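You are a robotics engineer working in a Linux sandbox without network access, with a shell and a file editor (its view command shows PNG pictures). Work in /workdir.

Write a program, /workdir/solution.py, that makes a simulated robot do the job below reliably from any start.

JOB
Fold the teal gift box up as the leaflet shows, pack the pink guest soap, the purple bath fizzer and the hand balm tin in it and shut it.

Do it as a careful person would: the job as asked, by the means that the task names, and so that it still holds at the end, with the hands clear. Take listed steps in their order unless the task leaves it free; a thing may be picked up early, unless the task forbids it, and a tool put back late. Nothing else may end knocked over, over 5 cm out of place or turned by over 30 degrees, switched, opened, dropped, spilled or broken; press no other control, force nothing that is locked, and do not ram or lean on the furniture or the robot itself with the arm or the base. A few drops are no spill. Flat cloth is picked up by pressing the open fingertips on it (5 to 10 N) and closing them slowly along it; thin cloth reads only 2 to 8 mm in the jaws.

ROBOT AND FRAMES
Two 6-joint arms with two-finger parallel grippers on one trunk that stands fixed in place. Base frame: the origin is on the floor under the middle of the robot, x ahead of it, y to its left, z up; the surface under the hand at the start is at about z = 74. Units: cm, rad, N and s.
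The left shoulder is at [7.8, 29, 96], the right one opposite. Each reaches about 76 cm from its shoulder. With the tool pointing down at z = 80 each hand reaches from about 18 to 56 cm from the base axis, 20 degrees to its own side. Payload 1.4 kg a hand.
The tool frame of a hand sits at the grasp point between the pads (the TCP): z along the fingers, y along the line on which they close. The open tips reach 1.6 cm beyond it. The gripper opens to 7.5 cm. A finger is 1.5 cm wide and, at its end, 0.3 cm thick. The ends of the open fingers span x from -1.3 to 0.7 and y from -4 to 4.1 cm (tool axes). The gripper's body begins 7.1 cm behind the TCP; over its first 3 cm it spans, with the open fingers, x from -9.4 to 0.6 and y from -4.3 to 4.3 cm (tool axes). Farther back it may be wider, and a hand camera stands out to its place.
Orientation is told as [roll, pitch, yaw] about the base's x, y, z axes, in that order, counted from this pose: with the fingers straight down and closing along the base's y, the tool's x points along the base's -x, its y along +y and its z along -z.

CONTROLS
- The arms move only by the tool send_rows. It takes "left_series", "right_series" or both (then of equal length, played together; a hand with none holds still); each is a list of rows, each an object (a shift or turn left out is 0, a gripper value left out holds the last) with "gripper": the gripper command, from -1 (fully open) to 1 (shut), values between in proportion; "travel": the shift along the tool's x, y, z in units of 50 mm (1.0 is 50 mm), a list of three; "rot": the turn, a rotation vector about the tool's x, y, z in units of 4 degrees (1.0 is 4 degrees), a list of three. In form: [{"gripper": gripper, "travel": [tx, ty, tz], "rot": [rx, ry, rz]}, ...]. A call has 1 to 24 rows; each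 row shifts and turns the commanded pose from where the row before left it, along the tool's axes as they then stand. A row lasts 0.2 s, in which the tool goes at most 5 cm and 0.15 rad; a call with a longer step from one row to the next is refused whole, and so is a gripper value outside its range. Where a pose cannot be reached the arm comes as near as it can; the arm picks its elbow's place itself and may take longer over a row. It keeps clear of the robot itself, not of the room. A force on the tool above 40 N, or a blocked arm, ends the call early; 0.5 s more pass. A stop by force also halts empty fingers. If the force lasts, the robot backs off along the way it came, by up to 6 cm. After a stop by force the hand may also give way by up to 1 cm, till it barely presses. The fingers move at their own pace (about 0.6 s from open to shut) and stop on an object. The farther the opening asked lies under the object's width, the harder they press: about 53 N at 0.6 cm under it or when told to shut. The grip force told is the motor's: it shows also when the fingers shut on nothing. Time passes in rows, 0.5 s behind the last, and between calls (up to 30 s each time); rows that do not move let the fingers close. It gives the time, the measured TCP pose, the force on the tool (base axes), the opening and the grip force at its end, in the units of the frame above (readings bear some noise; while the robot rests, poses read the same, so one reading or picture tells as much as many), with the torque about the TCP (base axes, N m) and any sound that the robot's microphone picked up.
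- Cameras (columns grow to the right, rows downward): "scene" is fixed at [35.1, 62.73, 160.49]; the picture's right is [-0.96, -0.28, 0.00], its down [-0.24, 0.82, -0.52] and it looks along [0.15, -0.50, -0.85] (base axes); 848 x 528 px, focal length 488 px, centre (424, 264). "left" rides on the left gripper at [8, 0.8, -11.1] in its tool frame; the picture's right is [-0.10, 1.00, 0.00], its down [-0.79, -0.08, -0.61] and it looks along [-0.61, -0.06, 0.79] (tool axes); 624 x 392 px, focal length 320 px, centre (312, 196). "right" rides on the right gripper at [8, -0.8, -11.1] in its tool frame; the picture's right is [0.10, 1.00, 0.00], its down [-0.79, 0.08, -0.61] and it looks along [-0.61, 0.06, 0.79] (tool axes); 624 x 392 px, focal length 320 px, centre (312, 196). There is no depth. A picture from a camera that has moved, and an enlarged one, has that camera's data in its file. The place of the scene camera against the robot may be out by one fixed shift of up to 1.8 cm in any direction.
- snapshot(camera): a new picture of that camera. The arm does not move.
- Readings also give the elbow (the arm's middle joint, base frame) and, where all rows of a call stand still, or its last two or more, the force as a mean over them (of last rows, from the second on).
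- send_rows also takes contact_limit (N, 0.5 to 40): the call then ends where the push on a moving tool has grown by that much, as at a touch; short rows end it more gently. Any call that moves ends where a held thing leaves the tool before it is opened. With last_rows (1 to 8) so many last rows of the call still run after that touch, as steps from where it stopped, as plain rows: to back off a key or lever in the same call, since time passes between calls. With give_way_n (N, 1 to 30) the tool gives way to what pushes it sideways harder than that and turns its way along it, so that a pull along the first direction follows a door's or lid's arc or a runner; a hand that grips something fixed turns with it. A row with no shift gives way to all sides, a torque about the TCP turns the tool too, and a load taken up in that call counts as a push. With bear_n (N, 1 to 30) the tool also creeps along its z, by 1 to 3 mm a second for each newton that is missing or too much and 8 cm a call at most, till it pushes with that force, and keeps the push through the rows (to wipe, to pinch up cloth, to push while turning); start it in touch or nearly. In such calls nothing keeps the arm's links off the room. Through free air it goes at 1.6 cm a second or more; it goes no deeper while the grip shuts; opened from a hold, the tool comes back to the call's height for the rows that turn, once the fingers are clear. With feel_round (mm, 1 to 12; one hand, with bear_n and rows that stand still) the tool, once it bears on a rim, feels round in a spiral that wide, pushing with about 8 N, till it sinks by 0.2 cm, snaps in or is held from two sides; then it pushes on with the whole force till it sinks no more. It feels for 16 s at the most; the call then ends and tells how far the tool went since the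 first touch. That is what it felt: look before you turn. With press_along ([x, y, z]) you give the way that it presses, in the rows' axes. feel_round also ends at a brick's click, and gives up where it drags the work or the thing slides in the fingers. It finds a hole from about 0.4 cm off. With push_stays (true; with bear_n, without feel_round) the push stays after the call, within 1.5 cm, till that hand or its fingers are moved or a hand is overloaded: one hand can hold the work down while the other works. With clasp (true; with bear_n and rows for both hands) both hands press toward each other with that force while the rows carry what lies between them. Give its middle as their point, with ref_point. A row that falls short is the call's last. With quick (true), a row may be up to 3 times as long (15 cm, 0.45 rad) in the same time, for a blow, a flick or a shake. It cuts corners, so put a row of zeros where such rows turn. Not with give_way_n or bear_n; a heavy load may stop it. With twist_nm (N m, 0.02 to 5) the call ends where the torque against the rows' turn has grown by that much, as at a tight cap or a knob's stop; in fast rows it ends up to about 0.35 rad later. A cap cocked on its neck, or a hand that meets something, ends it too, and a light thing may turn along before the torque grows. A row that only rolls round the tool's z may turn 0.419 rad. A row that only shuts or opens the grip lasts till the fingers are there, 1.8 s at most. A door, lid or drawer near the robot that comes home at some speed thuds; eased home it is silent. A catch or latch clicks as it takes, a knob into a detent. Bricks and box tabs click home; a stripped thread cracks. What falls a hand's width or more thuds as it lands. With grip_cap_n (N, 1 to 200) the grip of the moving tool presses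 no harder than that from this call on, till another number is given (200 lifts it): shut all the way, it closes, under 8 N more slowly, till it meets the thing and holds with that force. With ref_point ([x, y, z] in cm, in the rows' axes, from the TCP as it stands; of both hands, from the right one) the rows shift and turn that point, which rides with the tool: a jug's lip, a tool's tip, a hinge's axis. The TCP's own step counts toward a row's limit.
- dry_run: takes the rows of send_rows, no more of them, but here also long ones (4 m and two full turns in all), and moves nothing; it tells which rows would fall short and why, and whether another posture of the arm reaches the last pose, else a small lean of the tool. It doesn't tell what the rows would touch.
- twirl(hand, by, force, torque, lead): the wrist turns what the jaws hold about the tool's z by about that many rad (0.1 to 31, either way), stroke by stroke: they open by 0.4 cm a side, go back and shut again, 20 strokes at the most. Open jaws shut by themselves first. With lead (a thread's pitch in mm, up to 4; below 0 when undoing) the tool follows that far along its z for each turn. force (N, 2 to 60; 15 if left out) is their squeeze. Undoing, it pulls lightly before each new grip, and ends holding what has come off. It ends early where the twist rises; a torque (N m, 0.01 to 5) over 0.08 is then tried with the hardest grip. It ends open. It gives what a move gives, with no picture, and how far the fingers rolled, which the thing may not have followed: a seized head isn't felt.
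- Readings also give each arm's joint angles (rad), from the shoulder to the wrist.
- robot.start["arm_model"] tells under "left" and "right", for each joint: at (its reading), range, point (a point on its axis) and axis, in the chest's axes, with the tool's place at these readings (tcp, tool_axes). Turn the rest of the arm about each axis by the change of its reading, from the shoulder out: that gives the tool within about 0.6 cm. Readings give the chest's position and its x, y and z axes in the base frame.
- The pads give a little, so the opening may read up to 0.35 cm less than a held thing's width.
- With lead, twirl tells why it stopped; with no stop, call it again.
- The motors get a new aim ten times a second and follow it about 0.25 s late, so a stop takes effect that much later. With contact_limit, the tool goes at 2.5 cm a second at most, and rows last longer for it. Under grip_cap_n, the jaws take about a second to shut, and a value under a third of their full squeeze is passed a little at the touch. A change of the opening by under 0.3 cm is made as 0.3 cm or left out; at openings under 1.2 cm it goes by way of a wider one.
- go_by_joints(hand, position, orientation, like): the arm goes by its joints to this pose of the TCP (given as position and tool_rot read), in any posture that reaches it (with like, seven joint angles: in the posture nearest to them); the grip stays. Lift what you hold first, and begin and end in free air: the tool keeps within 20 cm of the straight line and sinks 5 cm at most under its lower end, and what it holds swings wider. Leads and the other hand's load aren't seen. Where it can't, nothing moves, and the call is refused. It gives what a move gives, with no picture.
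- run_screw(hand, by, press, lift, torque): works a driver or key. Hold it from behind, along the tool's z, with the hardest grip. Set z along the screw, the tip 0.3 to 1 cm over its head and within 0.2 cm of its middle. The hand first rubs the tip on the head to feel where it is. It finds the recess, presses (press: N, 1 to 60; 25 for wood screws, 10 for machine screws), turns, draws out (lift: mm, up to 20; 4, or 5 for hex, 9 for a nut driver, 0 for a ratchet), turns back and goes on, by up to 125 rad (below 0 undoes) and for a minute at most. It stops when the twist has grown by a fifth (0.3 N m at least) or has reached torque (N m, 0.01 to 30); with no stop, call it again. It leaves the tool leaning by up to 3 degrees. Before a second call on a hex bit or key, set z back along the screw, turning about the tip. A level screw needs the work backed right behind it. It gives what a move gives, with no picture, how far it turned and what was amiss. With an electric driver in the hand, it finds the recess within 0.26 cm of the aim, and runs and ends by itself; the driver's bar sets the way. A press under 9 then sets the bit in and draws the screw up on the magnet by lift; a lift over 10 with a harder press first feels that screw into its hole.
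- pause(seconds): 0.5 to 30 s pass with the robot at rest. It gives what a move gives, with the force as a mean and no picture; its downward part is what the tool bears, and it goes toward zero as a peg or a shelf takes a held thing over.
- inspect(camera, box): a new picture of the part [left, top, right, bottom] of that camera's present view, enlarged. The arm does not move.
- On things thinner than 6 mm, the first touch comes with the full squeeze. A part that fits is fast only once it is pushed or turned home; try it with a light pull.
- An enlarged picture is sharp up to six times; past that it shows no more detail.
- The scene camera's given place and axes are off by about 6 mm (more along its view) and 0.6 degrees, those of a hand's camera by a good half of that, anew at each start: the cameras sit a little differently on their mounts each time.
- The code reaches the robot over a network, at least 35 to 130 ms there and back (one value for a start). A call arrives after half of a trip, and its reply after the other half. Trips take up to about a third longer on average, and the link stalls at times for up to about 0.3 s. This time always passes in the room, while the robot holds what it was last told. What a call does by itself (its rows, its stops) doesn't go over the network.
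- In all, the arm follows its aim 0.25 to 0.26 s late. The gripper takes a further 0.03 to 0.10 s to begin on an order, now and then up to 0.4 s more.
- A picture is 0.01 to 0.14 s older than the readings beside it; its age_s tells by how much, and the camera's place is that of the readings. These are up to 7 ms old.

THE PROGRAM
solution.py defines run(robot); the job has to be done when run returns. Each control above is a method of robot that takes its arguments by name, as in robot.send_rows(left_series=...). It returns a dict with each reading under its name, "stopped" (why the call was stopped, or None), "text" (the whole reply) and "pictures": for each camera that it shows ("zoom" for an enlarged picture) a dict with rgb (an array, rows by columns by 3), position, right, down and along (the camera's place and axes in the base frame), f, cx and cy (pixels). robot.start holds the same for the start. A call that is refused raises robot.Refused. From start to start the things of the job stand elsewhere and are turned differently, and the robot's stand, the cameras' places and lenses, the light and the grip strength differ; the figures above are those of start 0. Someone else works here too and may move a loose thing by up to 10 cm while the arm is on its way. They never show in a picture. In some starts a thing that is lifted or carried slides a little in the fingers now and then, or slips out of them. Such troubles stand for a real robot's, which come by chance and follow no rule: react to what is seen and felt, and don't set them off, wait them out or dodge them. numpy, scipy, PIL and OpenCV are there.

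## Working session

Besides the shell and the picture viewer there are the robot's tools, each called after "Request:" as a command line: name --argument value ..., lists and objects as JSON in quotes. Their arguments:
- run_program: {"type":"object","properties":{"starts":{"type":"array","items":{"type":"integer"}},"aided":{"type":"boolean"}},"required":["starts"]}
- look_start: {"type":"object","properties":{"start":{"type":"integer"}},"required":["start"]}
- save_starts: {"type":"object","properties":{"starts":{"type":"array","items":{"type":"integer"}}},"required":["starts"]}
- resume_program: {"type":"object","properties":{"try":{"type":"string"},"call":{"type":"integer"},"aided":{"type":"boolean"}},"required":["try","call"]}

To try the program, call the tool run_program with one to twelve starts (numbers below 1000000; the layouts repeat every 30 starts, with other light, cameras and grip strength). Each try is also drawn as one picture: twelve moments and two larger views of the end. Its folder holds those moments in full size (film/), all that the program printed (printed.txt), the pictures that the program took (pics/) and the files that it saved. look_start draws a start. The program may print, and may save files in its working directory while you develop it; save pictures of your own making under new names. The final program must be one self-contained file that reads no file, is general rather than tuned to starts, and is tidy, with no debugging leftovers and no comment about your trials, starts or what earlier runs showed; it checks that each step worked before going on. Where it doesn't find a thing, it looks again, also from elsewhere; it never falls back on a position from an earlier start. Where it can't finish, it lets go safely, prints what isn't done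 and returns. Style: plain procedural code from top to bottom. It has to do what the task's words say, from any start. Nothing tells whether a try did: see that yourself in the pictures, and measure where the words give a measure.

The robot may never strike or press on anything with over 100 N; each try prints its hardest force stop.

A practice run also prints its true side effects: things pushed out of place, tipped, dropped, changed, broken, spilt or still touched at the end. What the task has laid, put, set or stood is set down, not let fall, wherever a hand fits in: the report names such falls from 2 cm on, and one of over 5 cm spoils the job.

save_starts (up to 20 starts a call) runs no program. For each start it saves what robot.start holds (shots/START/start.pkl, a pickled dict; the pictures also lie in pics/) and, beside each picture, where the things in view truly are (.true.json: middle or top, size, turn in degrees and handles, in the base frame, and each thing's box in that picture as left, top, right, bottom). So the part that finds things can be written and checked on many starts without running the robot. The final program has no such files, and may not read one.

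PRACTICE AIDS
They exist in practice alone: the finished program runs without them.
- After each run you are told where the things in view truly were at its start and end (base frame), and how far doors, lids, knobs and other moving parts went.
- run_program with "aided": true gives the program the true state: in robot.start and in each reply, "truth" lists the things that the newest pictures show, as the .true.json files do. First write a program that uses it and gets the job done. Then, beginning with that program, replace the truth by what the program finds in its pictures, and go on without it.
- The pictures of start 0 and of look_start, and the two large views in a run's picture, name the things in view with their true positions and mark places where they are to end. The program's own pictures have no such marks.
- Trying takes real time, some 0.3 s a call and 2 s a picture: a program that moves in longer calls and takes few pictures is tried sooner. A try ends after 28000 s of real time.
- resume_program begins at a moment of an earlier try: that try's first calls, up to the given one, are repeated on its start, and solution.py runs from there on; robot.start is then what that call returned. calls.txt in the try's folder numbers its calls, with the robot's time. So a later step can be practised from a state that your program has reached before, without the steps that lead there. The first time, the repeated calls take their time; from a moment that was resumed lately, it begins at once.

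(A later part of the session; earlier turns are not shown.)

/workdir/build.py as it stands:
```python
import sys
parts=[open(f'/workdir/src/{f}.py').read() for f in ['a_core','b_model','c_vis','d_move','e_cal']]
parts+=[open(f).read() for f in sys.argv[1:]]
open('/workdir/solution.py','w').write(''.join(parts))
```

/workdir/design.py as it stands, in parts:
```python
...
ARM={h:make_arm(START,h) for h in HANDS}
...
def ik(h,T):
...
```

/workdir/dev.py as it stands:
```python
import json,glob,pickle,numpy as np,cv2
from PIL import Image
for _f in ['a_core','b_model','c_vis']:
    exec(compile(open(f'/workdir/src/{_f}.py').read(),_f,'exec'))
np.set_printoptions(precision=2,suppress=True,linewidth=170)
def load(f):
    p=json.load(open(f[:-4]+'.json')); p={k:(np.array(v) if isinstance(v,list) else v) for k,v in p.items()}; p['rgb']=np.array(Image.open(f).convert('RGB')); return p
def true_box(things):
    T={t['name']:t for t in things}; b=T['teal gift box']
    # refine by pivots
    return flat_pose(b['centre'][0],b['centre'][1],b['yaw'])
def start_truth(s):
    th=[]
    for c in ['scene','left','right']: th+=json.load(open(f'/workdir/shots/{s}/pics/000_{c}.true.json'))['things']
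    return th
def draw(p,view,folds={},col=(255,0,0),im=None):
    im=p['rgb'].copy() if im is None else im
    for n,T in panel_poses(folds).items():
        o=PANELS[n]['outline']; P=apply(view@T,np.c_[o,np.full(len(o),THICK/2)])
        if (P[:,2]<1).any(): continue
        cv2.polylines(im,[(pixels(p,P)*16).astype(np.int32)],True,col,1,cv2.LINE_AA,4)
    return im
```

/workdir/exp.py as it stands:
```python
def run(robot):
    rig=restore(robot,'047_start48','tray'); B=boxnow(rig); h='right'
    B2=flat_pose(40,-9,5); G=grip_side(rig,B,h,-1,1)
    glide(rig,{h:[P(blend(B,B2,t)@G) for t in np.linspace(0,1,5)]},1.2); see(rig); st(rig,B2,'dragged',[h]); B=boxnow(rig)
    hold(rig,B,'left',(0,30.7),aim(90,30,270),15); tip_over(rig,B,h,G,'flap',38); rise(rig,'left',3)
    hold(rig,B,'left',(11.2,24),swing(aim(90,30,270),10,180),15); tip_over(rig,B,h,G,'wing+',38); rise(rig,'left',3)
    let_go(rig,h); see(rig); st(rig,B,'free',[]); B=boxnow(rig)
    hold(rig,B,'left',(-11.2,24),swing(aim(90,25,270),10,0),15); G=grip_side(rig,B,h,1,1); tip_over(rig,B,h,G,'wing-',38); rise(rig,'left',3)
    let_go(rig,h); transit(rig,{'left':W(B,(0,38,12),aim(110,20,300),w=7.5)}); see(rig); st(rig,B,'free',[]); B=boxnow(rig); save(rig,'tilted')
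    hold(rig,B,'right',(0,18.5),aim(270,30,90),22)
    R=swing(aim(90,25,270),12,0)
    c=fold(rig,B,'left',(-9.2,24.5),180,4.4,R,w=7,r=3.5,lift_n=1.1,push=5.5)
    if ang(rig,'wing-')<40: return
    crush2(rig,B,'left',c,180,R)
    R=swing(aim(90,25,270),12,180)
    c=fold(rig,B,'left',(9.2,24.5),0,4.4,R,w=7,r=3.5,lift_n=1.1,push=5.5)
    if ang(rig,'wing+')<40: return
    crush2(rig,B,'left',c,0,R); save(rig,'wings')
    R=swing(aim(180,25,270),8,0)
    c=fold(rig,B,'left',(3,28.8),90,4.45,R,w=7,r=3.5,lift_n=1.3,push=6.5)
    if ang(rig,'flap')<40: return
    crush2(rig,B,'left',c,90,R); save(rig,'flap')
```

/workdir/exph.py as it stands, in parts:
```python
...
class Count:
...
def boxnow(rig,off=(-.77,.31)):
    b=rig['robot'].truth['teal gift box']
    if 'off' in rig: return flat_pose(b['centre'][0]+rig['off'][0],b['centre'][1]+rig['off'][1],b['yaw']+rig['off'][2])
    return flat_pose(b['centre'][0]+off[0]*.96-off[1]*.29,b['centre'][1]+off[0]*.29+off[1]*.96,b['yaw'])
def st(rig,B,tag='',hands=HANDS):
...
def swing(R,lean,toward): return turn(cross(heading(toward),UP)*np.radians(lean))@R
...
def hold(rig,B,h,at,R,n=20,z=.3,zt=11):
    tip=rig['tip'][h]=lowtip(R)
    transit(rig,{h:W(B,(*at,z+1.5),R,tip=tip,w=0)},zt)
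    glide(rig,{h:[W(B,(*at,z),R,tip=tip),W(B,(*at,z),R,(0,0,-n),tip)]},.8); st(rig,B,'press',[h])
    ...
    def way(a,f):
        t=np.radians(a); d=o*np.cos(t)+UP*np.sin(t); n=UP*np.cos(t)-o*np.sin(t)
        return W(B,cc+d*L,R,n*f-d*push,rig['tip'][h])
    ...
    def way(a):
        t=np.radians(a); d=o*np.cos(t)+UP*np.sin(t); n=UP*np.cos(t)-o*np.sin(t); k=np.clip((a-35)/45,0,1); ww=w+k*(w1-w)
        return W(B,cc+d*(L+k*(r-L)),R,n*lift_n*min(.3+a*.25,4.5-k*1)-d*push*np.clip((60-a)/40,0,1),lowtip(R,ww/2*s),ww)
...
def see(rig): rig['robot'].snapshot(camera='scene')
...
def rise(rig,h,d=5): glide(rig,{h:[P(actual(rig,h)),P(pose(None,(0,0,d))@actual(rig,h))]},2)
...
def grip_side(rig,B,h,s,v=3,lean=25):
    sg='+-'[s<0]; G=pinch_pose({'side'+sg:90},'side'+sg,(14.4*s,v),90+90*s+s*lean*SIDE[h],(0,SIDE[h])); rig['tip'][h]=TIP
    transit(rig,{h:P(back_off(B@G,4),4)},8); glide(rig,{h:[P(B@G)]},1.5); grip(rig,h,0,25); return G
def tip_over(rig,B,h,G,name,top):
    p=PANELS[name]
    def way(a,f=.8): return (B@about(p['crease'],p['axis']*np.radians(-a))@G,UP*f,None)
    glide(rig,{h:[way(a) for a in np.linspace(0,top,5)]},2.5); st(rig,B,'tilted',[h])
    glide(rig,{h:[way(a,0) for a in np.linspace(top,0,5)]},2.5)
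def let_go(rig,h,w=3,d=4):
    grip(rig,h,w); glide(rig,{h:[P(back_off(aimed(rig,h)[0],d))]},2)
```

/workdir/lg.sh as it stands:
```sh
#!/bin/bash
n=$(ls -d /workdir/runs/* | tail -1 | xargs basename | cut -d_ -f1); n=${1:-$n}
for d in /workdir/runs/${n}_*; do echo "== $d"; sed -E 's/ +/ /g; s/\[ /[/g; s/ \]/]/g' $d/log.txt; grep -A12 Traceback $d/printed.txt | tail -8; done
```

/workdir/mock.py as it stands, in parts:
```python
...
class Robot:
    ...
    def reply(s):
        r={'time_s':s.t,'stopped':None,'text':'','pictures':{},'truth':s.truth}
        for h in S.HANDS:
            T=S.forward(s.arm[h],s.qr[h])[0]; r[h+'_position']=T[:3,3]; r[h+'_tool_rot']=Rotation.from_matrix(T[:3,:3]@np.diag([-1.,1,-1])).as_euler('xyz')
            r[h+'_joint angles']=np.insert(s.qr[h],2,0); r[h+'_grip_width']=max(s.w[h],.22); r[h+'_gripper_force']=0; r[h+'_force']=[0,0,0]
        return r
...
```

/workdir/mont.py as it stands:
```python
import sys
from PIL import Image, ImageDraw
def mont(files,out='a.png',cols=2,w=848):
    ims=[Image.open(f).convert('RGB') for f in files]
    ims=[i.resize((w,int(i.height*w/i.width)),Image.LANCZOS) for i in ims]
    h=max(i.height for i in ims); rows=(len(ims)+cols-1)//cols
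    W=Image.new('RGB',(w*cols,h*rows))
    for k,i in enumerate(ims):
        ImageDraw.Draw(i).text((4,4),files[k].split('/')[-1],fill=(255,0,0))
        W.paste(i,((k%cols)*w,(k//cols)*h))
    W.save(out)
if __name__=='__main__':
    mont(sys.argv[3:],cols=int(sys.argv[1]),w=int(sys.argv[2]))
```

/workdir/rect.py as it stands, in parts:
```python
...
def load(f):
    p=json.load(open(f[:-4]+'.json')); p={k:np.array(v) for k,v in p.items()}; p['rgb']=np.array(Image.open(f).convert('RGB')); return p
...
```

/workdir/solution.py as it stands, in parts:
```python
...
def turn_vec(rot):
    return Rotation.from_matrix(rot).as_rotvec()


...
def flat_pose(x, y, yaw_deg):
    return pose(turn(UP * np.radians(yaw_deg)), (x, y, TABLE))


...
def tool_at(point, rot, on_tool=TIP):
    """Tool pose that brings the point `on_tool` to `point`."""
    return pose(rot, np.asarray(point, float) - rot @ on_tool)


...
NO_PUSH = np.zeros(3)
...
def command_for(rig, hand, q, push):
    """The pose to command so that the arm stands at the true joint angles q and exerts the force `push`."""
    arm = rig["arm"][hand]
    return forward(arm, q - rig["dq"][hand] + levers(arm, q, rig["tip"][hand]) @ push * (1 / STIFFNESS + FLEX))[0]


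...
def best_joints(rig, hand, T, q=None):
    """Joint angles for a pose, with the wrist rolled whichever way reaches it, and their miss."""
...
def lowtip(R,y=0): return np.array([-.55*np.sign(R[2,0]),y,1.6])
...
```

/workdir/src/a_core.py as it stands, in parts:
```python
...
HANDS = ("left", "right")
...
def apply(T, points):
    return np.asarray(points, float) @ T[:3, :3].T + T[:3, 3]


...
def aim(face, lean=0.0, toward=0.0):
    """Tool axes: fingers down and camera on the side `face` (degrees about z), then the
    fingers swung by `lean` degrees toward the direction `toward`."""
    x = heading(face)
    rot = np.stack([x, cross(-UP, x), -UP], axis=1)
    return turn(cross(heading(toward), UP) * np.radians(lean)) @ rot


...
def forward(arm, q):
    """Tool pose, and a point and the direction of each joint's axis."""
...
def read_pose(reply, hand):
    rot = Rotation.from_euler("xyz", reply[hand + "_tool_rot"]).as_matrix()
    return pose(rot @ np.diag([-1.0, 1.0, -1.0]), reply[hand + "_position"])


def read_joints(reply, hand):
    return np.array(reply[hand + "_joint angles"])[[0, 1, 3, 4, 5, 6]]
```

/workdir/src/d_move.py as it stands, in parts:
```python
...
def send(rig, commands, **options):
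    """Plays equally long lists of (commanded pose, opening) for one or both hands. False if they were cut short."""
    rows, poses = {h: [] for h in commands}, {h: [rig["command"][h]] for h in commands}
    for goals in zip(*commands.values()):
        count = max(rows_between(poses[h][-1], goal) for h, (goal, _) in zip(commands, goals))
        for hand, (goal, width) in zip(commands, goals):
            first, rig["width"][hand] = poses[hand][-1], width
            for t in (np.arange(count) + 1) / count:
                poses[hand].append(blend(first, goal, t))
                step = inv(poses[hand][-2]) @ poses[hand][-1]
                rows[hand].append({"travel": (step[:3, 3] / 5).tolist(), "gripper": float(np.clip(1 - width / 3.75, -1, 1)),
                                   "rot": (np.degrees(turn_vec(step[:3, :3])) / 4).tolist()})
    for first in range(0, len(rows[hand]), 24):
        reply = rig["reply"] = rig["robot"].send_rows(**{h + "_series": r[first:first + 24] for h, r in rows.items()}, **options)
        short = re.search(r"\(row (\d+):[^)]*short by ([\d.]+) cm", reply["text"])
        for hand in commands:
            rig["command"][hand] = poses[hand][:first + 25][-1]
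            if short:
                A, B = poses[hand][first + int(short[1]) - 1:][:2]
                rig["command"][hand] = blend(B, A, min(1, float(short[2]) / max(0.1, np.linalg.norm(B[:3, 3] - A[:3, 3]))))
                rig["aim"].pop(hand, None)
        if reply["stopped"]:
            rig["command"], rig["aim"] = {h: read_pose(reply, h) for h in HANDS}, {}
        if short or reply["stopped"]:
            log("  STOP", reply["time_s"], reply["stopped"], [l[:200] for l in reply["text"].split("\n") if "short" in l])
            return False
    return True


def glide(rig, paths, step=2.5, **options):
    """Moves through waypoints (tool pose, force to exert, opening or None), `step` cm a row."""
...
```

```bash
cd /workdir; sed -i "s/hold(rig,B,'right',(0,18.5),aim(270,30,90),22)/hold(rig,B,'right',(-1,19.2),aim(180,32,90),22)/; s/R=swing(aim(90,25,270),12,/R=swing(aim(90,36,270),12,/; s/9.2,24.5)/9.2,25)/; s/grip_side(rig,B,h,-1,1)/grip_side(rig,B,h,-1,2,28)/; s/grip_side(rig,B,h,1,1)/grip_side(rig,B,h,1,2,28)/" exp.py;  python3 build.py exph.py exp.py; NOW=50 MOVE=41,-9.6,4.3 python3 mock.py 18 047_start48 tray
```

```text
  MISS right 0.6 [ 1.03  0.71  1.06  1.49  1.68 -0.63]
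  MISS right 0.6 [ 1.03  0.71  1.06  1.49  1.68 -0.63]
  MISS right 1.9 [ 0.44  0.82  1.15  1.49  0.88 -1.12]
  MISS right 1.9 [ 0.44  0.82  1.15  1.49  0.88 -1.12]
122 arc150 at147 r3.5 L[ 3.11 25.29  1.84] F[ 0.1 -1.7 -2.8] box[0. 0.] 0 t0 
123 arc80 at78 r3.5 L[ 3.08 28.93  3.38] F[-0.   0.   0.1] box[0. 0.] 0 t0 
CP flap call 279 t 123.35000000000005
done 123.35000000000005 cpu 1.0027801990509033
```

Request:
resume_program --try "047_start48" --call 205 --aided true

```text
start 48: the program ran to its end; ended at 506 s after 39 calls; force stops 0; side effects: wb box lid is still touched; picture: runs/051_start48/film.png
truly, at the start (base frame, cm): teal gift box middle [41.6, 11.6, 74.1], turned 17.0 degrees; pink guest soap middle [29.4, -14.4, 75.2], turned -113.0 degrees; teal gift box inside top [41.5, 11.8, 74.3], turned 17.0 degrees; purple bath fizzer middle [48.6, -14.2, 75.1], turned 37.0 degrees; hand balm tin middle [52.4, -26.2, 75.0], turned 71.0 degrees; teal gift box left side middle [29.8, 8.0, 74.1], turned to 0.0 degrees (shut 90.0, open 0.0); teal gift box left back ear middle [26.7, 18.3, 74.1], turned to 0.0 degrees (shut 90.0, open 0.0); teal gift box left front ear middle [32.9, -2.3, 74.1], turned to -0.0 degrees (shut 90.0, open 0.0); teal gift box back wall middle [38.4, 22.0, 74.1], turned to -0.0 degrees (shut 90.0, open 0.0); teal gift box front wall middle [44.7, 1.2, 74.1], turned to -0.0 degrees (shut 90.0, open 0.0); teal gift box left lid wing middle [24.5, 28.9, 74.1], turned to 0.0 degrees (shut 90.0, open 0.0); teal gift box wall top middle [45.6, -1.6, 74.1], turned to -0.0 degrees (shut 90.0, open 0.0); teal gift box inner wall middle [46.4, -4.4, 74.1], turned to -0.0 degrees (shut 90.0, open 0.0); teal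 gift box lid middle [35.4, 31.8, 74.1], turned to 0.0 degrees (shut 90.0, open 0.0); teal gift box right side middle [53.3, 15.2, 74.1], turned to 0.0 degrees (shut 90.0, open 0.0); teal gift box right back ear middle [50.2, 25.5, 74.1], turned to 0.0 degrees (shut 90.0, open 0.0)
truly, at the end (base frame, cm): teal gift box middle [40.5, -9.4, 74.2], turned 3.0 degrees; pink guest soap middle [33.2, -34.2, 75.2], turned 179.0 degrees; teal gift box inside top [40.5, -9.2, 74.3], turned 3.0 degrees; purple bath fizzer middle [43.7, -35.5, 75.1], turned 37.0 degrees; hand balm tin middle [52.4, -26.2, 75.0], turned 71.0 degrees; teal gift box lid middle [39.2, 11.7, 74.1], turned to 0.0 degrees (shut 90.0, open 0.0); teal gift box back wall middle [39.8, 1.4, 74.1], turned to -0.0 degrees (shut 90.0, open 0.0); teal gift box left lid wing middle [28.0, 11.4, 74.5], turned to 11.2 degrees (shut 90.0, open 0.0); teal gift box left back ear middle [33.3, -1.5, 76.7], turned to 81.4 degrees (shut 90.0, open 0.0); teal gift box lid flap middle [38.6, 21.5, 74.1], turned to 0.0 degrees (shut 90.0, open 0.0); teal gift box right back ear middle [46.6, -0.7, 76.7], turned to 81.1 degrees (shut 90.0, open 0.0); teal gift box right lid wing middle [50.4, 12.7, 74.2], turned to 0.0 degrees (shut 90.0, open 0.0); teal gift box left side middle [30.9, -10.0, 76.8], turned to 91.4 degrees (shut 90.0, open 0.0); teal gift box right side middle [50.0, -8.8, 76.8], turned to 91.4 degrees (shut 90.0, open 0.0); teal gift box inner wall middle [40.9, -16.8, 76.9], turned to 97.5 degrees (shut 90.0, open 0.0); teal gift box wall top middle [40.9, -17.2, 79.5], turned to 81.7 degrees (shut 90.0, open 0.0)
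truly, parts that move: teal gift box left side turns from 90 (shut) to 0 (open) degrees: 0 at the start, 0 to 91.5 on the way, 91.4 at the end; teal gift box left back ear turns from 90 (shut) to 0 (open) degrees: 0 at the start, 0 to 81.4 on the way, 81.4 at the end; teal gift box left front ear turns from 90 (shut) to 0 (open) degrees: -0 at the start, -0 to -0 on the way, -0 at the end; teal gift box back wall turns from 90 (shut) to 0 (open) degrees: -0 at the start, -1.4 to 0.5 on the way, -0 at the end; teal gift box front wall turns from 90 (shut) to 0 (open) degrees: -0 at the start, -0 to 89.6 on the way, 89.5 at the end; teal gift box left lid wing turns from 90 (shut) to 0 (open) degrees: 0 at the start, 0 to 36 on the way, 11.2 at the end; teal gift box wall top turns from 90 (shut) to 0 (open) degrees: -0 at the start, -0 to 81.7 on the way, 81.7 at the end; teal gift box inner wall turns from 90 (shut) to 0 (open) degrees: -0 at the start, -0 to 97.5 on the way, 97.5 at the end
```

```bash
cd /workdir; ./lg.sh | cut -c1-200
```

```text
== /workdir/runs/051_start48
 grip right 0.23 25.2
436 dragged R[-9.72 3.37 3.69] F[0.1 -0.3 0.1] box[-0.6 0.4] -0 t0 
442 press L[-0.86 31.44 0.34] F[1.5 -2. -16.8] box[0. 0.] 0 t0 side-=89.9
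 MISS right 0.6 [1.04 0.71 1.06 1.49 1.67 -0.61]
 STOP 443.9 stopped in row 5 (right hand): the held thing left the tool; the commanded pose is now the measured one []
444 tilted R[-9.55 5. 10.82] F[-0. 0. 0.] box[0. 0.] 0 t0 side-=89.4
 MISS right 0.6 [1.04 0.71 1.06 1.49 1.67 -0.61]
454 press L[10.95 24.46 0.16] F[1.1 -1.1 -14.6] box[0.2 -0.] 0 t0 wing+=0.0
 MISS right 1.7 [0.46 0.81 1.16 1.49 0.88 -1.11]
456 tilted R[-4.14 3.06 14.39] F[-0. 0.2 0.3] box[0.2 -0.] 0 t0 
 MISS right 1.7 [0.46 0.81 1.16 1.49 0.88 -1.11]
 grip right 2.99 0.0
462 free box[0.2 -0.] 0 t0 side-=91.4
468 press L[-11.83 24.02 0.51] F[4. -3.7 -24.3] box[0. 0.] 0 t0 wing-=-0.0
 grip right 0.23 24.9
477 tilted R[4.04 2.5 14.5] F[-1.5 -0.2 2.2] box[-2. -0.] 0 t36 back=-1.4 wing-=36.0 side+=91.4
 grip right 3.04 0.1
486 free box[-0.1 -0.1] -1 t0 back=-0.0 wing-=8.2
CP tilted call 235 t 486.5
494 press R[-1.31 19. 0.32] F[0.4 0.1 -22.6] box[0. 0.] -0 t0 
500 slide L[-15.83 25.77 0.09] F[7.5 -6.7 -15.7] box[0. 0.] -0 t0 
502 in L[-15.8 25.75 0.22] F[7.2 -2.8 -6.] box[0. 0.] -0 t0 
503 up20 L[-13.27 25.66 2.19] F[2.6 0.8 6.9] box[0. 0.] -0 t0 wing-=28.8
504 up35 L[-10.52 24.61 4.38] F[-0.3 1.6 5.] box[0. 0.] -0 t0 wing-=11.2
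506 up80 L[-8.93 25.2 4.84] F[-2.4 2.6 6.2] box[0. 0.] -0 t0 
```

```bash
cd /workdir; python3 - <<'E'
s=open('/workdir/src/d_move.py').read()
s=s.replace('''                rig["aim"].pop(hand, None)
        if reply["stopped"]:
            rig["command"], rig["aim"] = {h: read_pose(reply, h) for h in HANDS}, {}
''','''            if reply["stopped"]:
                rig["command"][hand] = read_pose(reply, hand)
            if short or reply["stopped"]:
                rig["aim"].pop(hand, None)
''')
open('/workdir/src/d_move.py','w').write(s)
s=open('/workdir/exp.py').read()
a=s.index("    hold(rig,B,'left',(0,30.7)"); b=s.index("    let_go(rig,h); transit")
s=s[:a]+'''    for name,at,R,s in (('flap',(0,30.7),aim(90,30,270),-1),('wing+',(11.2,24),swing(aim(90,30,270),10,180),-1),('wing-',(-11.2,24),swing(aim(90,25,270),10,0),1)):
        if s>0: let_go(rig,h); G=None
        hold(rig,B,'left',at,R,15)
        for _ in range(3):
            if G is None: see(rig); B=boxnow(rig); G=grip_side(rig,B,h,s,2,28)
            if tip_over(rig,B,h,G,name,37): break
            G=None
        rise(rig,'left',3)
'''+s[b:]
open('/workdir/exp.py','w').write(s)
s=open('/workdir/exph.py').read()
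s=s.replace("""    glide(rig,{h:[way(a) for a in np.linspace(0,top,5)]},2.5); st(rig,B,'tilted',[h])
    glide(rig,{h:[way(a,0) for a in np.linspace(top,0,5)]},2.5)
""","""    ok=glide(rig,{h:[way(a) for a in np.linspace(0,top,5)]},2.5); st(rig,B,'tilted',[h])
    return ok and glide(rig,{h:[way(a,0) for a in np.linspace(top,0,5)]},2.5)
""")
open('/workdir/exph.py','w').write(s)
E
python3 build.py exph.py exp.py; NOW=50 MOVE=41,-9.6,4.3 python3 mock.py 18 047_start48 tray | tail -3
```

```text
123 arc80 at78 r3.5 L[ 3.08 28.93  3.38] F[-0.   0.   0.1] box[0. 0.] 0 t0 
CP flap call 279 t 123.35000000000005
done 123.35000000000005 cpu 0.992215633392334
```

Request:
resume_program --try "047_start48" --call 205 --aided true

```text
start 48: the program ran to its end; ended at 505 s after 39 calls; force stops 0; side effects: wb box lid is still touched; picture: runs/052_start48/film.png
truly, at the start (base frame, cm): teal gift box middle [41.6, 11.6, 74.1], turned 17.0 degrees; pink guest soap middle [29.4, -14.4, 75.2], turned -113.0 degrees; teal gift box inside top [41.5, 11.8, 74.3], turned 17.0 degrees; purple bath fizzer middle [48.6, -14.2, 75.1], turned 37.0 degrees; hand balm tin middle [52.4, -26.2, 75.0], turned 71.0 degrees; teal gift box left side middle [29.8, 8.0, 74.1], turned to 0.0 degrees (shut 90.0, open 0.0); teal gift box left back ear middle [26.7, 18.3, 74.1], turned to 0.0 degrees (shut 90.0, open 0.0); teal gift box left front ear middle [32.9, -2.3, 74.1], turned to -0.0 degrees (shut 90.0, open 0.0); teal gift box back wall middle [38.4, 22.0, 74.1], turned to -0.0 degrees (shut 90.0, open 0.0); teal gift box front wall middle [44.7, 1.2, 74.1], turned to -0.0 degrees (shut 90.0, open 0.0); teal gift box left lid wing middle [24.5,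 28.9, 74.1], turned to 0.0 degrees (shut 90.0, open 0.0); teal gift box wall top middle [45.6, -1.6, 74.1], turned to -0.0 degrees (shut 90.0, open 0.0); teal gift box inner wall middle [46.4, -4.4, 74.1], turned to -0.0 degrees (shut 90.0, open 0.0); teal gift box lid middle [35.4, 31.8, 74.1], turned to 0.0 degrees (shut 90.0, open 0.0); teal gift box right side middle [53.3, 15.2, 74.1], turned to 0.0 degrees (shut 90.0, open 0.0); teal gift box right back ear middle [50.2, 25.5, 74.1], turned to 0.0 degrees (shut 90.0, open 0.0)
truly, at the end (base frame, cm): teal gift box middle [39.7, -9.6, 74.2], turned 2.0 degrees; pink guest soap middle [33.2, -34.2, 75.2], turned 179.0 degrees; teal gift box inside top [39.7, -9.4, 74.3], turned 2.0 degrees; purple bath fizzer middle [43.7, -35.5, 75.1], turned 37.0 degrees; hand balm tin middle [52.4, -26.2, 75.0], turned 71.0 degrees; teal gift box lid middle [38.8, 11.6, 74.1], turned to 0.0 degrees (shut 90.0, open 0.0); teal gift box back wall middle [39.2, 1.3, 74.1], turned to -0.1 degrees (shut 90.0, open 0.0); teal gift box left lid wing middle [27.9, 11.4, 75.3], turned to 33.2 degrees (shut 90.0, open 0.0); teal gift box lid flap middle [38.4, 21.4, 74.5], turned to 9.1 degrees (shut 90.0, open 0.0); teal gift box left back ear middle [32.6, -1.6, 76.8], turned to 81.4 degrees (shut 90.0, open 0.0); teal gift box right back ear middle [46.0, -1.0, 76.7], turned to 81.0 degrees (shut 90.0, open 0.0); teal gift box right lid wing middle [50.0, 12.3, 74.4], turned to 7.7 degrees (shut 90.0, open 0.0); teal gift box left side middle [30.0, -10.0, 76.8], turned to 89.8 degrees (shut 90.0, open 0.0); teal gift box right side middle [49.2, -9.2, 76.8], turned to 91.4 degrees (shut 90.0, open 0.0); teal gift box inner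 wall middle [40.0, -17.0, 76.9], turned to 97.5 degrees (shut 90.0, open 0.0); teal gift box wall top middle [40.0, -17.4, 79.5], turned to 81.7 degrees (shut 90.0, open 0.0)
truly, parts that move: teal gift box left side turns from 90 (shut) to 0 (open) degrees: 0 at the start, 0 to 90.3 on the way, 89.8 at the end; teal gift box left back ear turns from 90 (shut) to 0 (open) degrees: 0 at the start, 0 to 81.4 on the way, 81.4 at the end; teal gift box left front ear turns from 90 (shut) to 0 (open) degrees: -0 at the start, -0 to -0 on the way, -0 at the end; teal gift box back wall turns from 90 (shut) to 0 (open) degrees: -0 at the start, -2.4 to 0.6 on the way, -0.1 at the end; teal gift box front wall turns from 90 (shut) to 0 (open) degrees: -0 at the start, -0 to 89.5 on the way, 89.5 at the end; teal gift box left lid wing turns from 90 (shut) to 0 (open) degrees: 0 at the start, 0 to 70.2 on the way, 33.2 at the end; teal gift box wall top turns from 90 (shut) to 0 (open) degrees: -0 at the start, -0 to 81.7 on the way, 81.7 at the end; teal gift box inner wall turns from 90 (shut) to 0 (open) degrees: -0 at the start, -0 to 97.5 on the way, 97.5 at the end
```

```bash
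cd /workdir; ./lg.sh | cut -c1-200
```

```text
== /workdir/runs/052_start48
 grip right 0.23 25.2
436 dragged R[-9.76 3.07 3.58] F[0.2 -0.1 -0.3] box[-0.7 0.1] -1 t0 
442 press L[-0.79 31.46 0.33] F[1.5 -2.1 -16.5] box[0. 0.] 1 t0 
444 tilted R[-9.42 9.8 18.48] F[-0.5 0.3 0.4] box[-0.1 5.7] -0 t36 side-=88.8 back=-2.4 lid=2.5 flap=36.1
454 press L[10.83 24.75 0.2] F[0.9 -1.4 -14.8] box[-0.2 0.] -0 t1 back=-0.8 lid=1.3 wing+=0.2 flap=9.1
 MISS right 1.2 [0.45 0.81 1.17 1.49 0.88 -1.11]
456 tilted R[-4.44 2.74 13.83] F[0.6 0.4 2.4] box[1.2 0.] -1 t33 back=-2.2 wing+=32.9
 MISS right 1.2 [0.45 0.81 1.17 1.49 0.88 -1.11]
 grip right 3.04 0.2
467 press L[-11.94 24.21 0.65] F[5.2 -5. -28.6] box[-0.4 0.1] -0 t0 side-=89.8 back=-0.1 wing-=-0.0 lid=0.0 wing+=7.7
 grip right 0.23 24.4
477 tilted R[4.13 2.68 14.41] F[0.2 0.5 0.3] box[-2. -0.1] -1 t36 back=-1.9 wing-=35.2 lid=0.4 side+=91.4 be+=81.0
 grip right 3.04 0.1
486 free box[-0.2 -0.1] -1 t0 back=0.0 wing-=8.3 lid=-0.0
CP tilted call 235 t 485.8
493 press R[-1.19 19.09 0.32] F[0.4 0.2 -22.3] box[0. 0.] 0 t0 
500 slide L[-13.71 26.05 0.31] F[5.3 -6.5 -11.1] box[0. 0.] 0 t0 wing-=5.6
501 in L[-13.68 26.19 0.8] F[8.3 -6.4 -10.7] box[0. 0.] 0 t0 wing-=12.2
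502 up20 L[-12.32 26.24 3.1] F[8.6 -6.3 -6.7] box[0. 0.] 0 t0 wing-=47.2
503 up35 L[-10.85 26.08 4.25] F[4.8 -3.8 -2.] box[0. 0.] 0 t0 wing-=70.2
505 up80 L[-6.49 25.86 6.31] F[4.9 -5.8 -8.2] box[0. 0.] 0 t0 wing-=33.2
```

```bash
cd /workdir; cat > t.py <<'E'
import sys; sys.path.insert(0,'/workdir')
import os; os.chdir('/tmp/mock')
from solution import *
for run in ('051','052'):
    rig,n,truth=pickle.load(open(f'/workdir/runs/{run}_start48/cp_tilted.pkl','rb'))
    for h in HANDS:
        C=rig['command'][h]; T=read_pose(rig['reply'],h); print(h,T[:3,3]-C[:3,3],np.degrees(turn_vec(T[:3,:3]@C[:3,:3].T)))
B=flat_pose(39.3,-8.9,4)
for at,R,f in (((11.2,24),swing(aim(90,30,270),10,180),15),((0,30.7),aim(90,30,270),15),((11,20),aim(90,20,270),14),((3,22),swing(aim(90,35,270),20,180),20)):
    h='left'; rig['tip'][h]=lowtip(R); T=B@tool_at((*at,.3),R,lowtip(R)); q=best_joints(rig,h,T)[0]
    C=command_for(rig,h,q,np.array([0,0,-f])); T=command_for(rig,h,q,NO_PUSH); print(q,T[:3,3]-C[:3,3],np.degrees(turn_vec(T[:3,:3]@C[:3,:3].T)))
E
python3 t.py; sed -n 208,230p runs/052_start48/calls.txt
```

```text
left [-0.22  0.19 -0.19] [1.22 0.42 0.19]
right [-0.1  -0.16 -0.4 ] [-0.72  0.13  0.12]
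left [-0.27  0.21  0.71] [ 1.32 -0.16  0.08]
right [-0.09  0.07 -0.16] [-0.45  0.16 -0.18]
[ 0.2   0.98  1.28  0.89  1.02 -1.26] [ 2.16 -2.02  5.04] [-6.14 -3.76  0.68]
[ 0.11  0.48  2.21  0.34  1.06 -1.36] [ 3.17 -1.73  2.77] [-5.31 -6.28 -0.47]
[ 0.37  0.89  1.42  0.68  1.26 -1.11] [ 3.68 -1.92  4.8 ] [-4.52 -7.7  -0.17]
[ 0.24  0.86  1.58  0.82  0.89 -1.19] [ 0.51 -3.04  5.64] [-9.6   1.94  2.39]
208 432.6 s send_rows
209 435.8 s send_rows
210 435.8 s snapshot
211 440.0 s send_rows
212 441.9 s send_rows
213 444.3 s send_rows
214 446.7 s send_rows
215 448.0 s send_rows
216 451.6 s send_rows
217 453.5 s send_rows
218 455.9 s send_rows
219 458.3 s send_rows
220 459.6 s send_rows
221 460.6 s send_rows
222 461.5 s send_rows
223 465.3 s send_rows
224 467.4 s send_rows
225 467.5 s snapshot
226 470.5 s send_rows
227 471.6 s send_rows
228 474.7 s send_rows
229 477.1 s send_rows
230 479.4 s send_rows
```

```bash
cd /workdir; ls runs/052_start48/film; python3 - <<'E'
from design import *
print(ARM['left']['range'].T)
B=flat_pose(39.3,-8.9,4)
for at,R in (((-11.2,24,.3),swing(aim(90,25,270),10,0)),((-13.7,26,.3),swing(aim(90,36,270),12,0)),((-6.5,26,6.3),swing(aim(90,36,270),12,0))):
    T=B@tool_at(at,R,lowtip(R)); q=ik('left',T)[0]; print(q,forward(ARM['left'],q)[1][2:],apply(T,(9.7,0,-11)))
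E
python3 mont.py 2 900 $(ls runs/052_start48/film/*.png | tail -6)
```

```text
00_424s.png
01_424s.png
02_436s.png
03_436s.png
04_460s.png
05_460s.png
06_468s.png
07_468s.png
08_486s.png
09_486s.png
10_505s.png
11_505s.png
[[-2.58 -1.54  0.03 -1.54  0.03 -2.06]
 [ 3.02  2.06  3.05  1.54  3.11  2.06]]
[ 0.64  0.19  2.73 -0.19  1.35 -0.85] [[ 11.54  25.83 121.93]
 [ 20.61  19.05  99.39]
 [ 25.9   15.08  94.23]
 [ 23.67  15.8   89.48]] [24.19 27.75 81.74]
[ 0.5   0.11  2.99 -0.49  1.15 -0.96] [[ 10.36  27.6  122.23]
 [ 16.43  24.3   97.97]
 [ 22.7   20.89  93.55]
 [ 20.43  20.5   88.77]] [21.79 30.78 79.01]
[ 0.32 -0.03  2.64  0.08  1.07 -1.13] [[  7.22  29.57 122.38]
 [ 23.84  24.04 104.24]
 [ 30.26  21.9   99.28]
 [ 27.61  21.    94.77]] [28.97 31.29 85.01]
```

View /workdir/a.png

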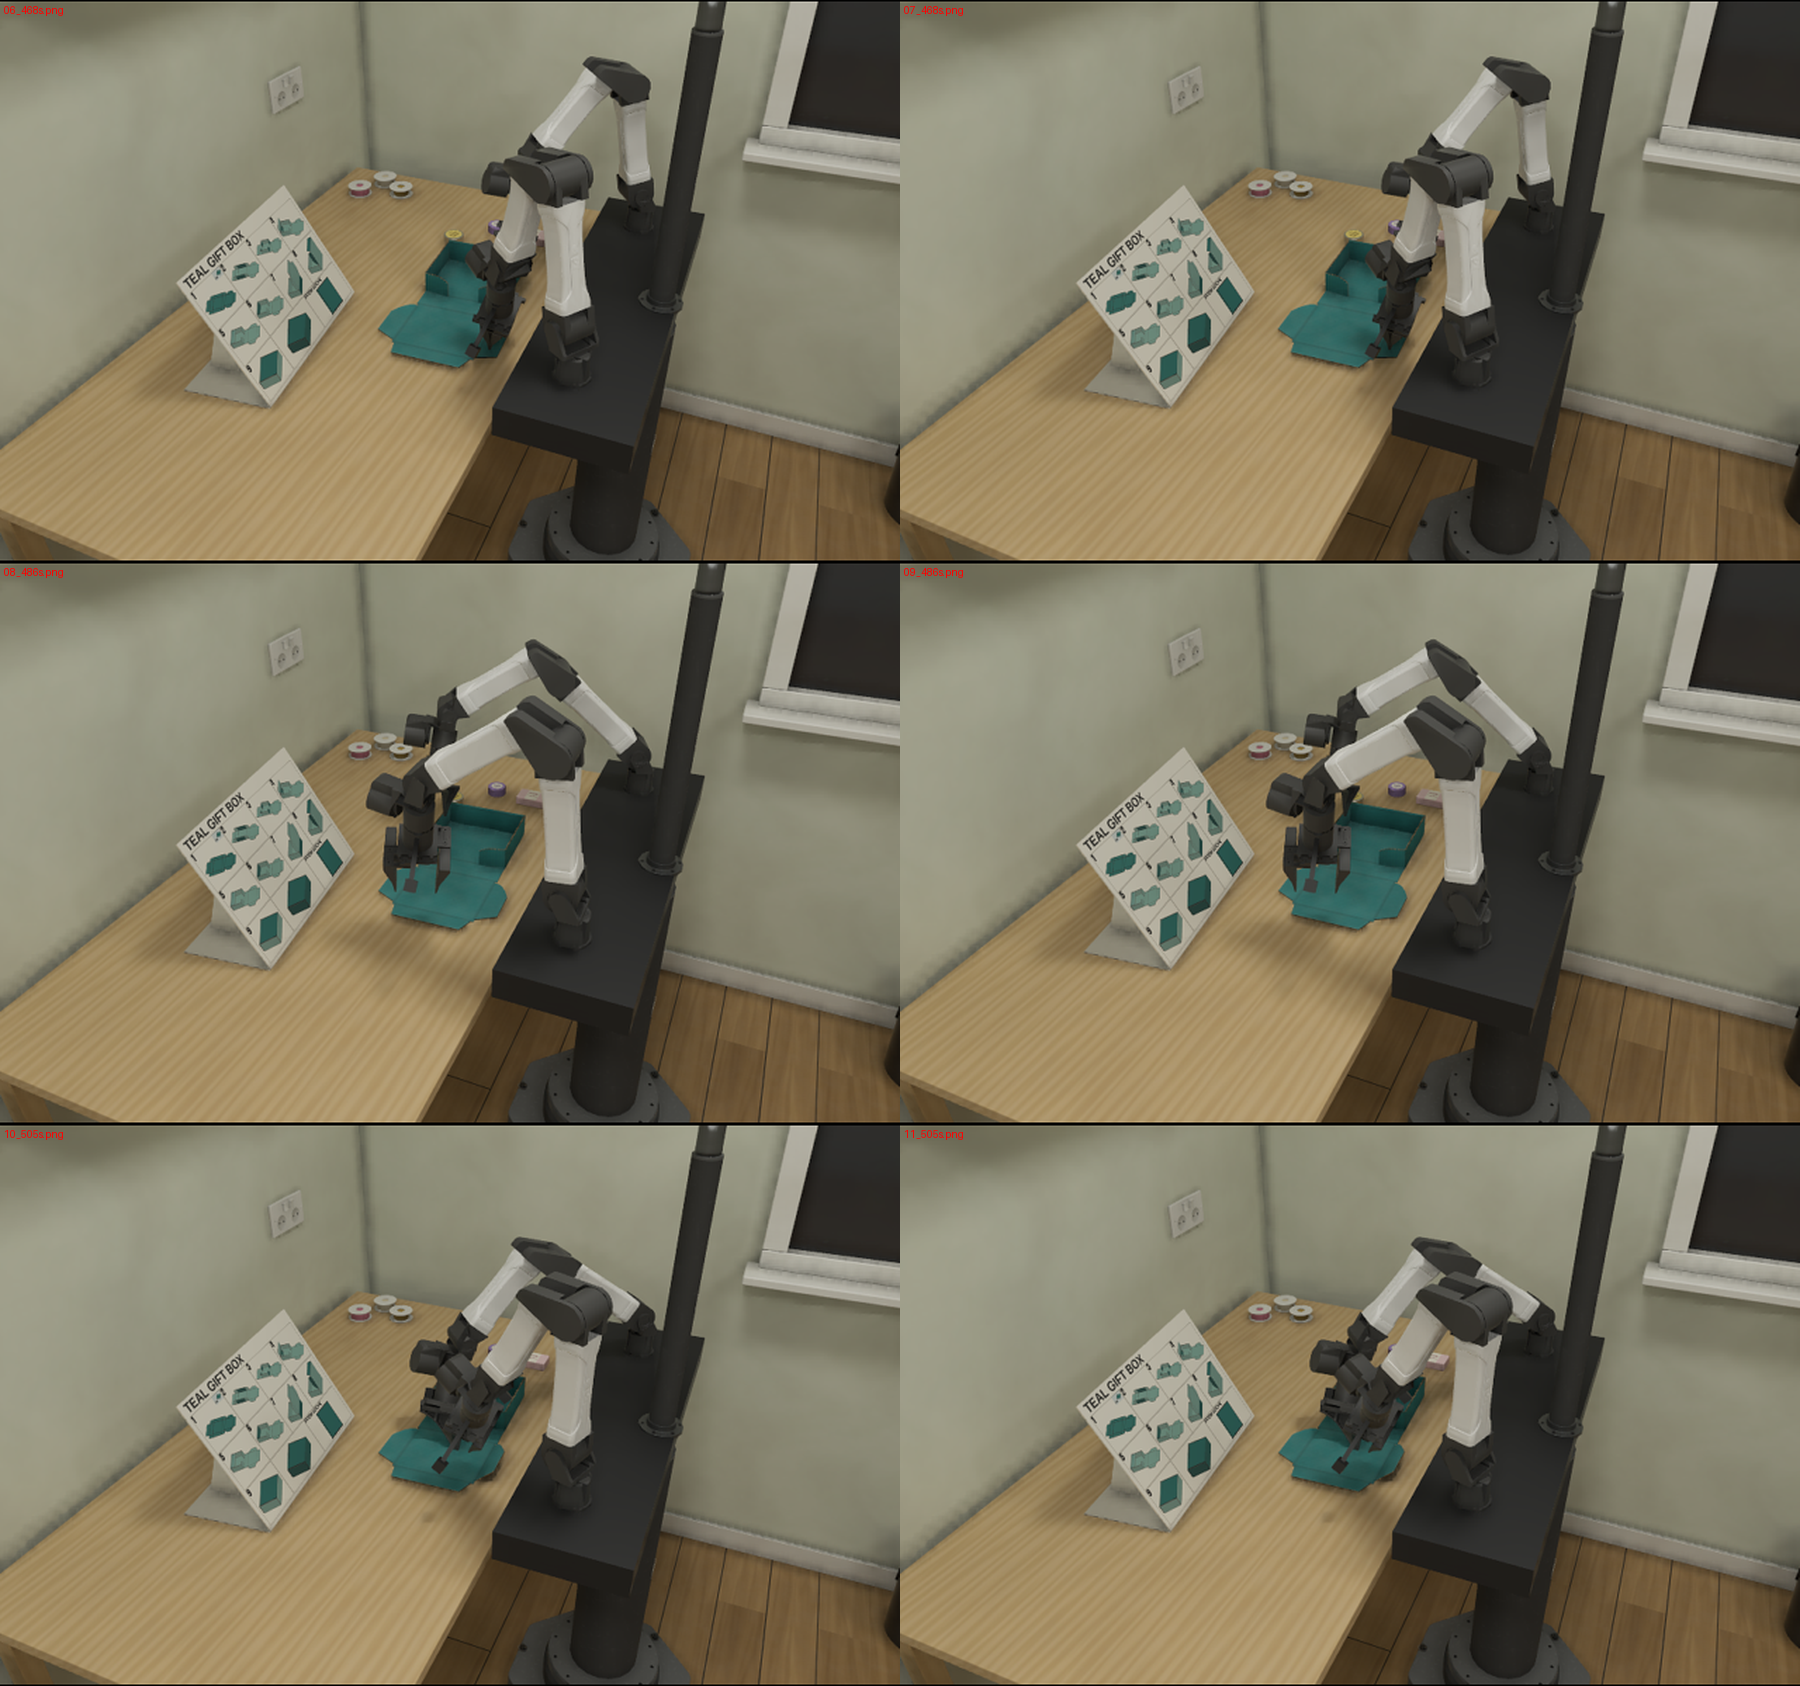

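```bash
cd /workdir; cat > t.py <<'E'
from design import *
D=pickle.load(open('runs/050_start0/probe.pkl','rb'))
rows=[]
for poses,q,text in D[::12]:
    T=forward(ARM['left'],q)[0]; R=poses[0]['left']; rows.append(np.r_[q,R[:3,3]-T[:3,3],np.degrees(turn_vec(R[:3,:3]@T[:3,:3].T))])
for r in sorted(rows,key=lambda r:r[2])[::3]: print(r)
import glob
for f in sorted(glob.glob('runs/0[345]*/cp_*.pkl'))[-14:]:
    rig=pickle.load(open(f,'rb'))[0]
    for h in HANDS:
        q=read_joints(rig['reply'],h); T=forward(rig['arm'][h],q)[0]; R=read_pose(rig['reply'],h)
        if q[2]>2: print(f,h,q,R[:3,3]-T[:3,3])
E
python3 t.py
```

```text
[ 0.48  1.08  0.72  1.21  1.36  0.49 -0.01  0.04 -0.05  0.05  0.04  0.14]
[ 0.56  0.95  0.88  1.34  1.42 -1.   -0.01 -0.01 -0.01  0.01  0.01 -0.02]
[ 0.73  0.87  1.12  1.16  1.56 -0.84  0.   -0.01 -0.01 -0.07  0.01  0.07]
[ 0.43  0.76  1.21  1.34  1.24 -1.17  0.05  0.06  0.02  0.02 -0.06  0.  ]
[ 0.53  0.67  1.35  1.02  1.56  0.49  0.02  0.04 -0.   -0.07 -0.03  0.08]
[ 0.33  0.68  1.38  0.92  1.47  0.33 -0.04  0.03 -0.04 -0.03  0.11 -0.04]
[ 0.5   0.7   1.44  1.01  1.53 -1.08  0.02  0.07 -0.02  0.04  0.03  0.09]
[ 0.34  0.62  1.59  0.6   1.35  1.81  0.    0.04  0.02 -0.01  0.09  0.01]
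[ 0.24  0.52  1.79  0.38  1.18 -1.23 -0.03  0.05 -0.04  0.06  0.09  0.  ]
[ 0.53  0.25  2.03  0.49  1.31 -0.98  0.02  0.05  0.03  0.04 -0.04  0.03]
runs/051_start48/cp_tilted.pkl left [ 0.01  0.08  2.15  0.65  1.28 -1.23] [-0.01  0.04  0.  ]
runs/052_start48/cp_tilted.pkl left [ 0.01  0.06  2.14  0.68  1.28 -1.25] [0.02 0.04 0.05]
```

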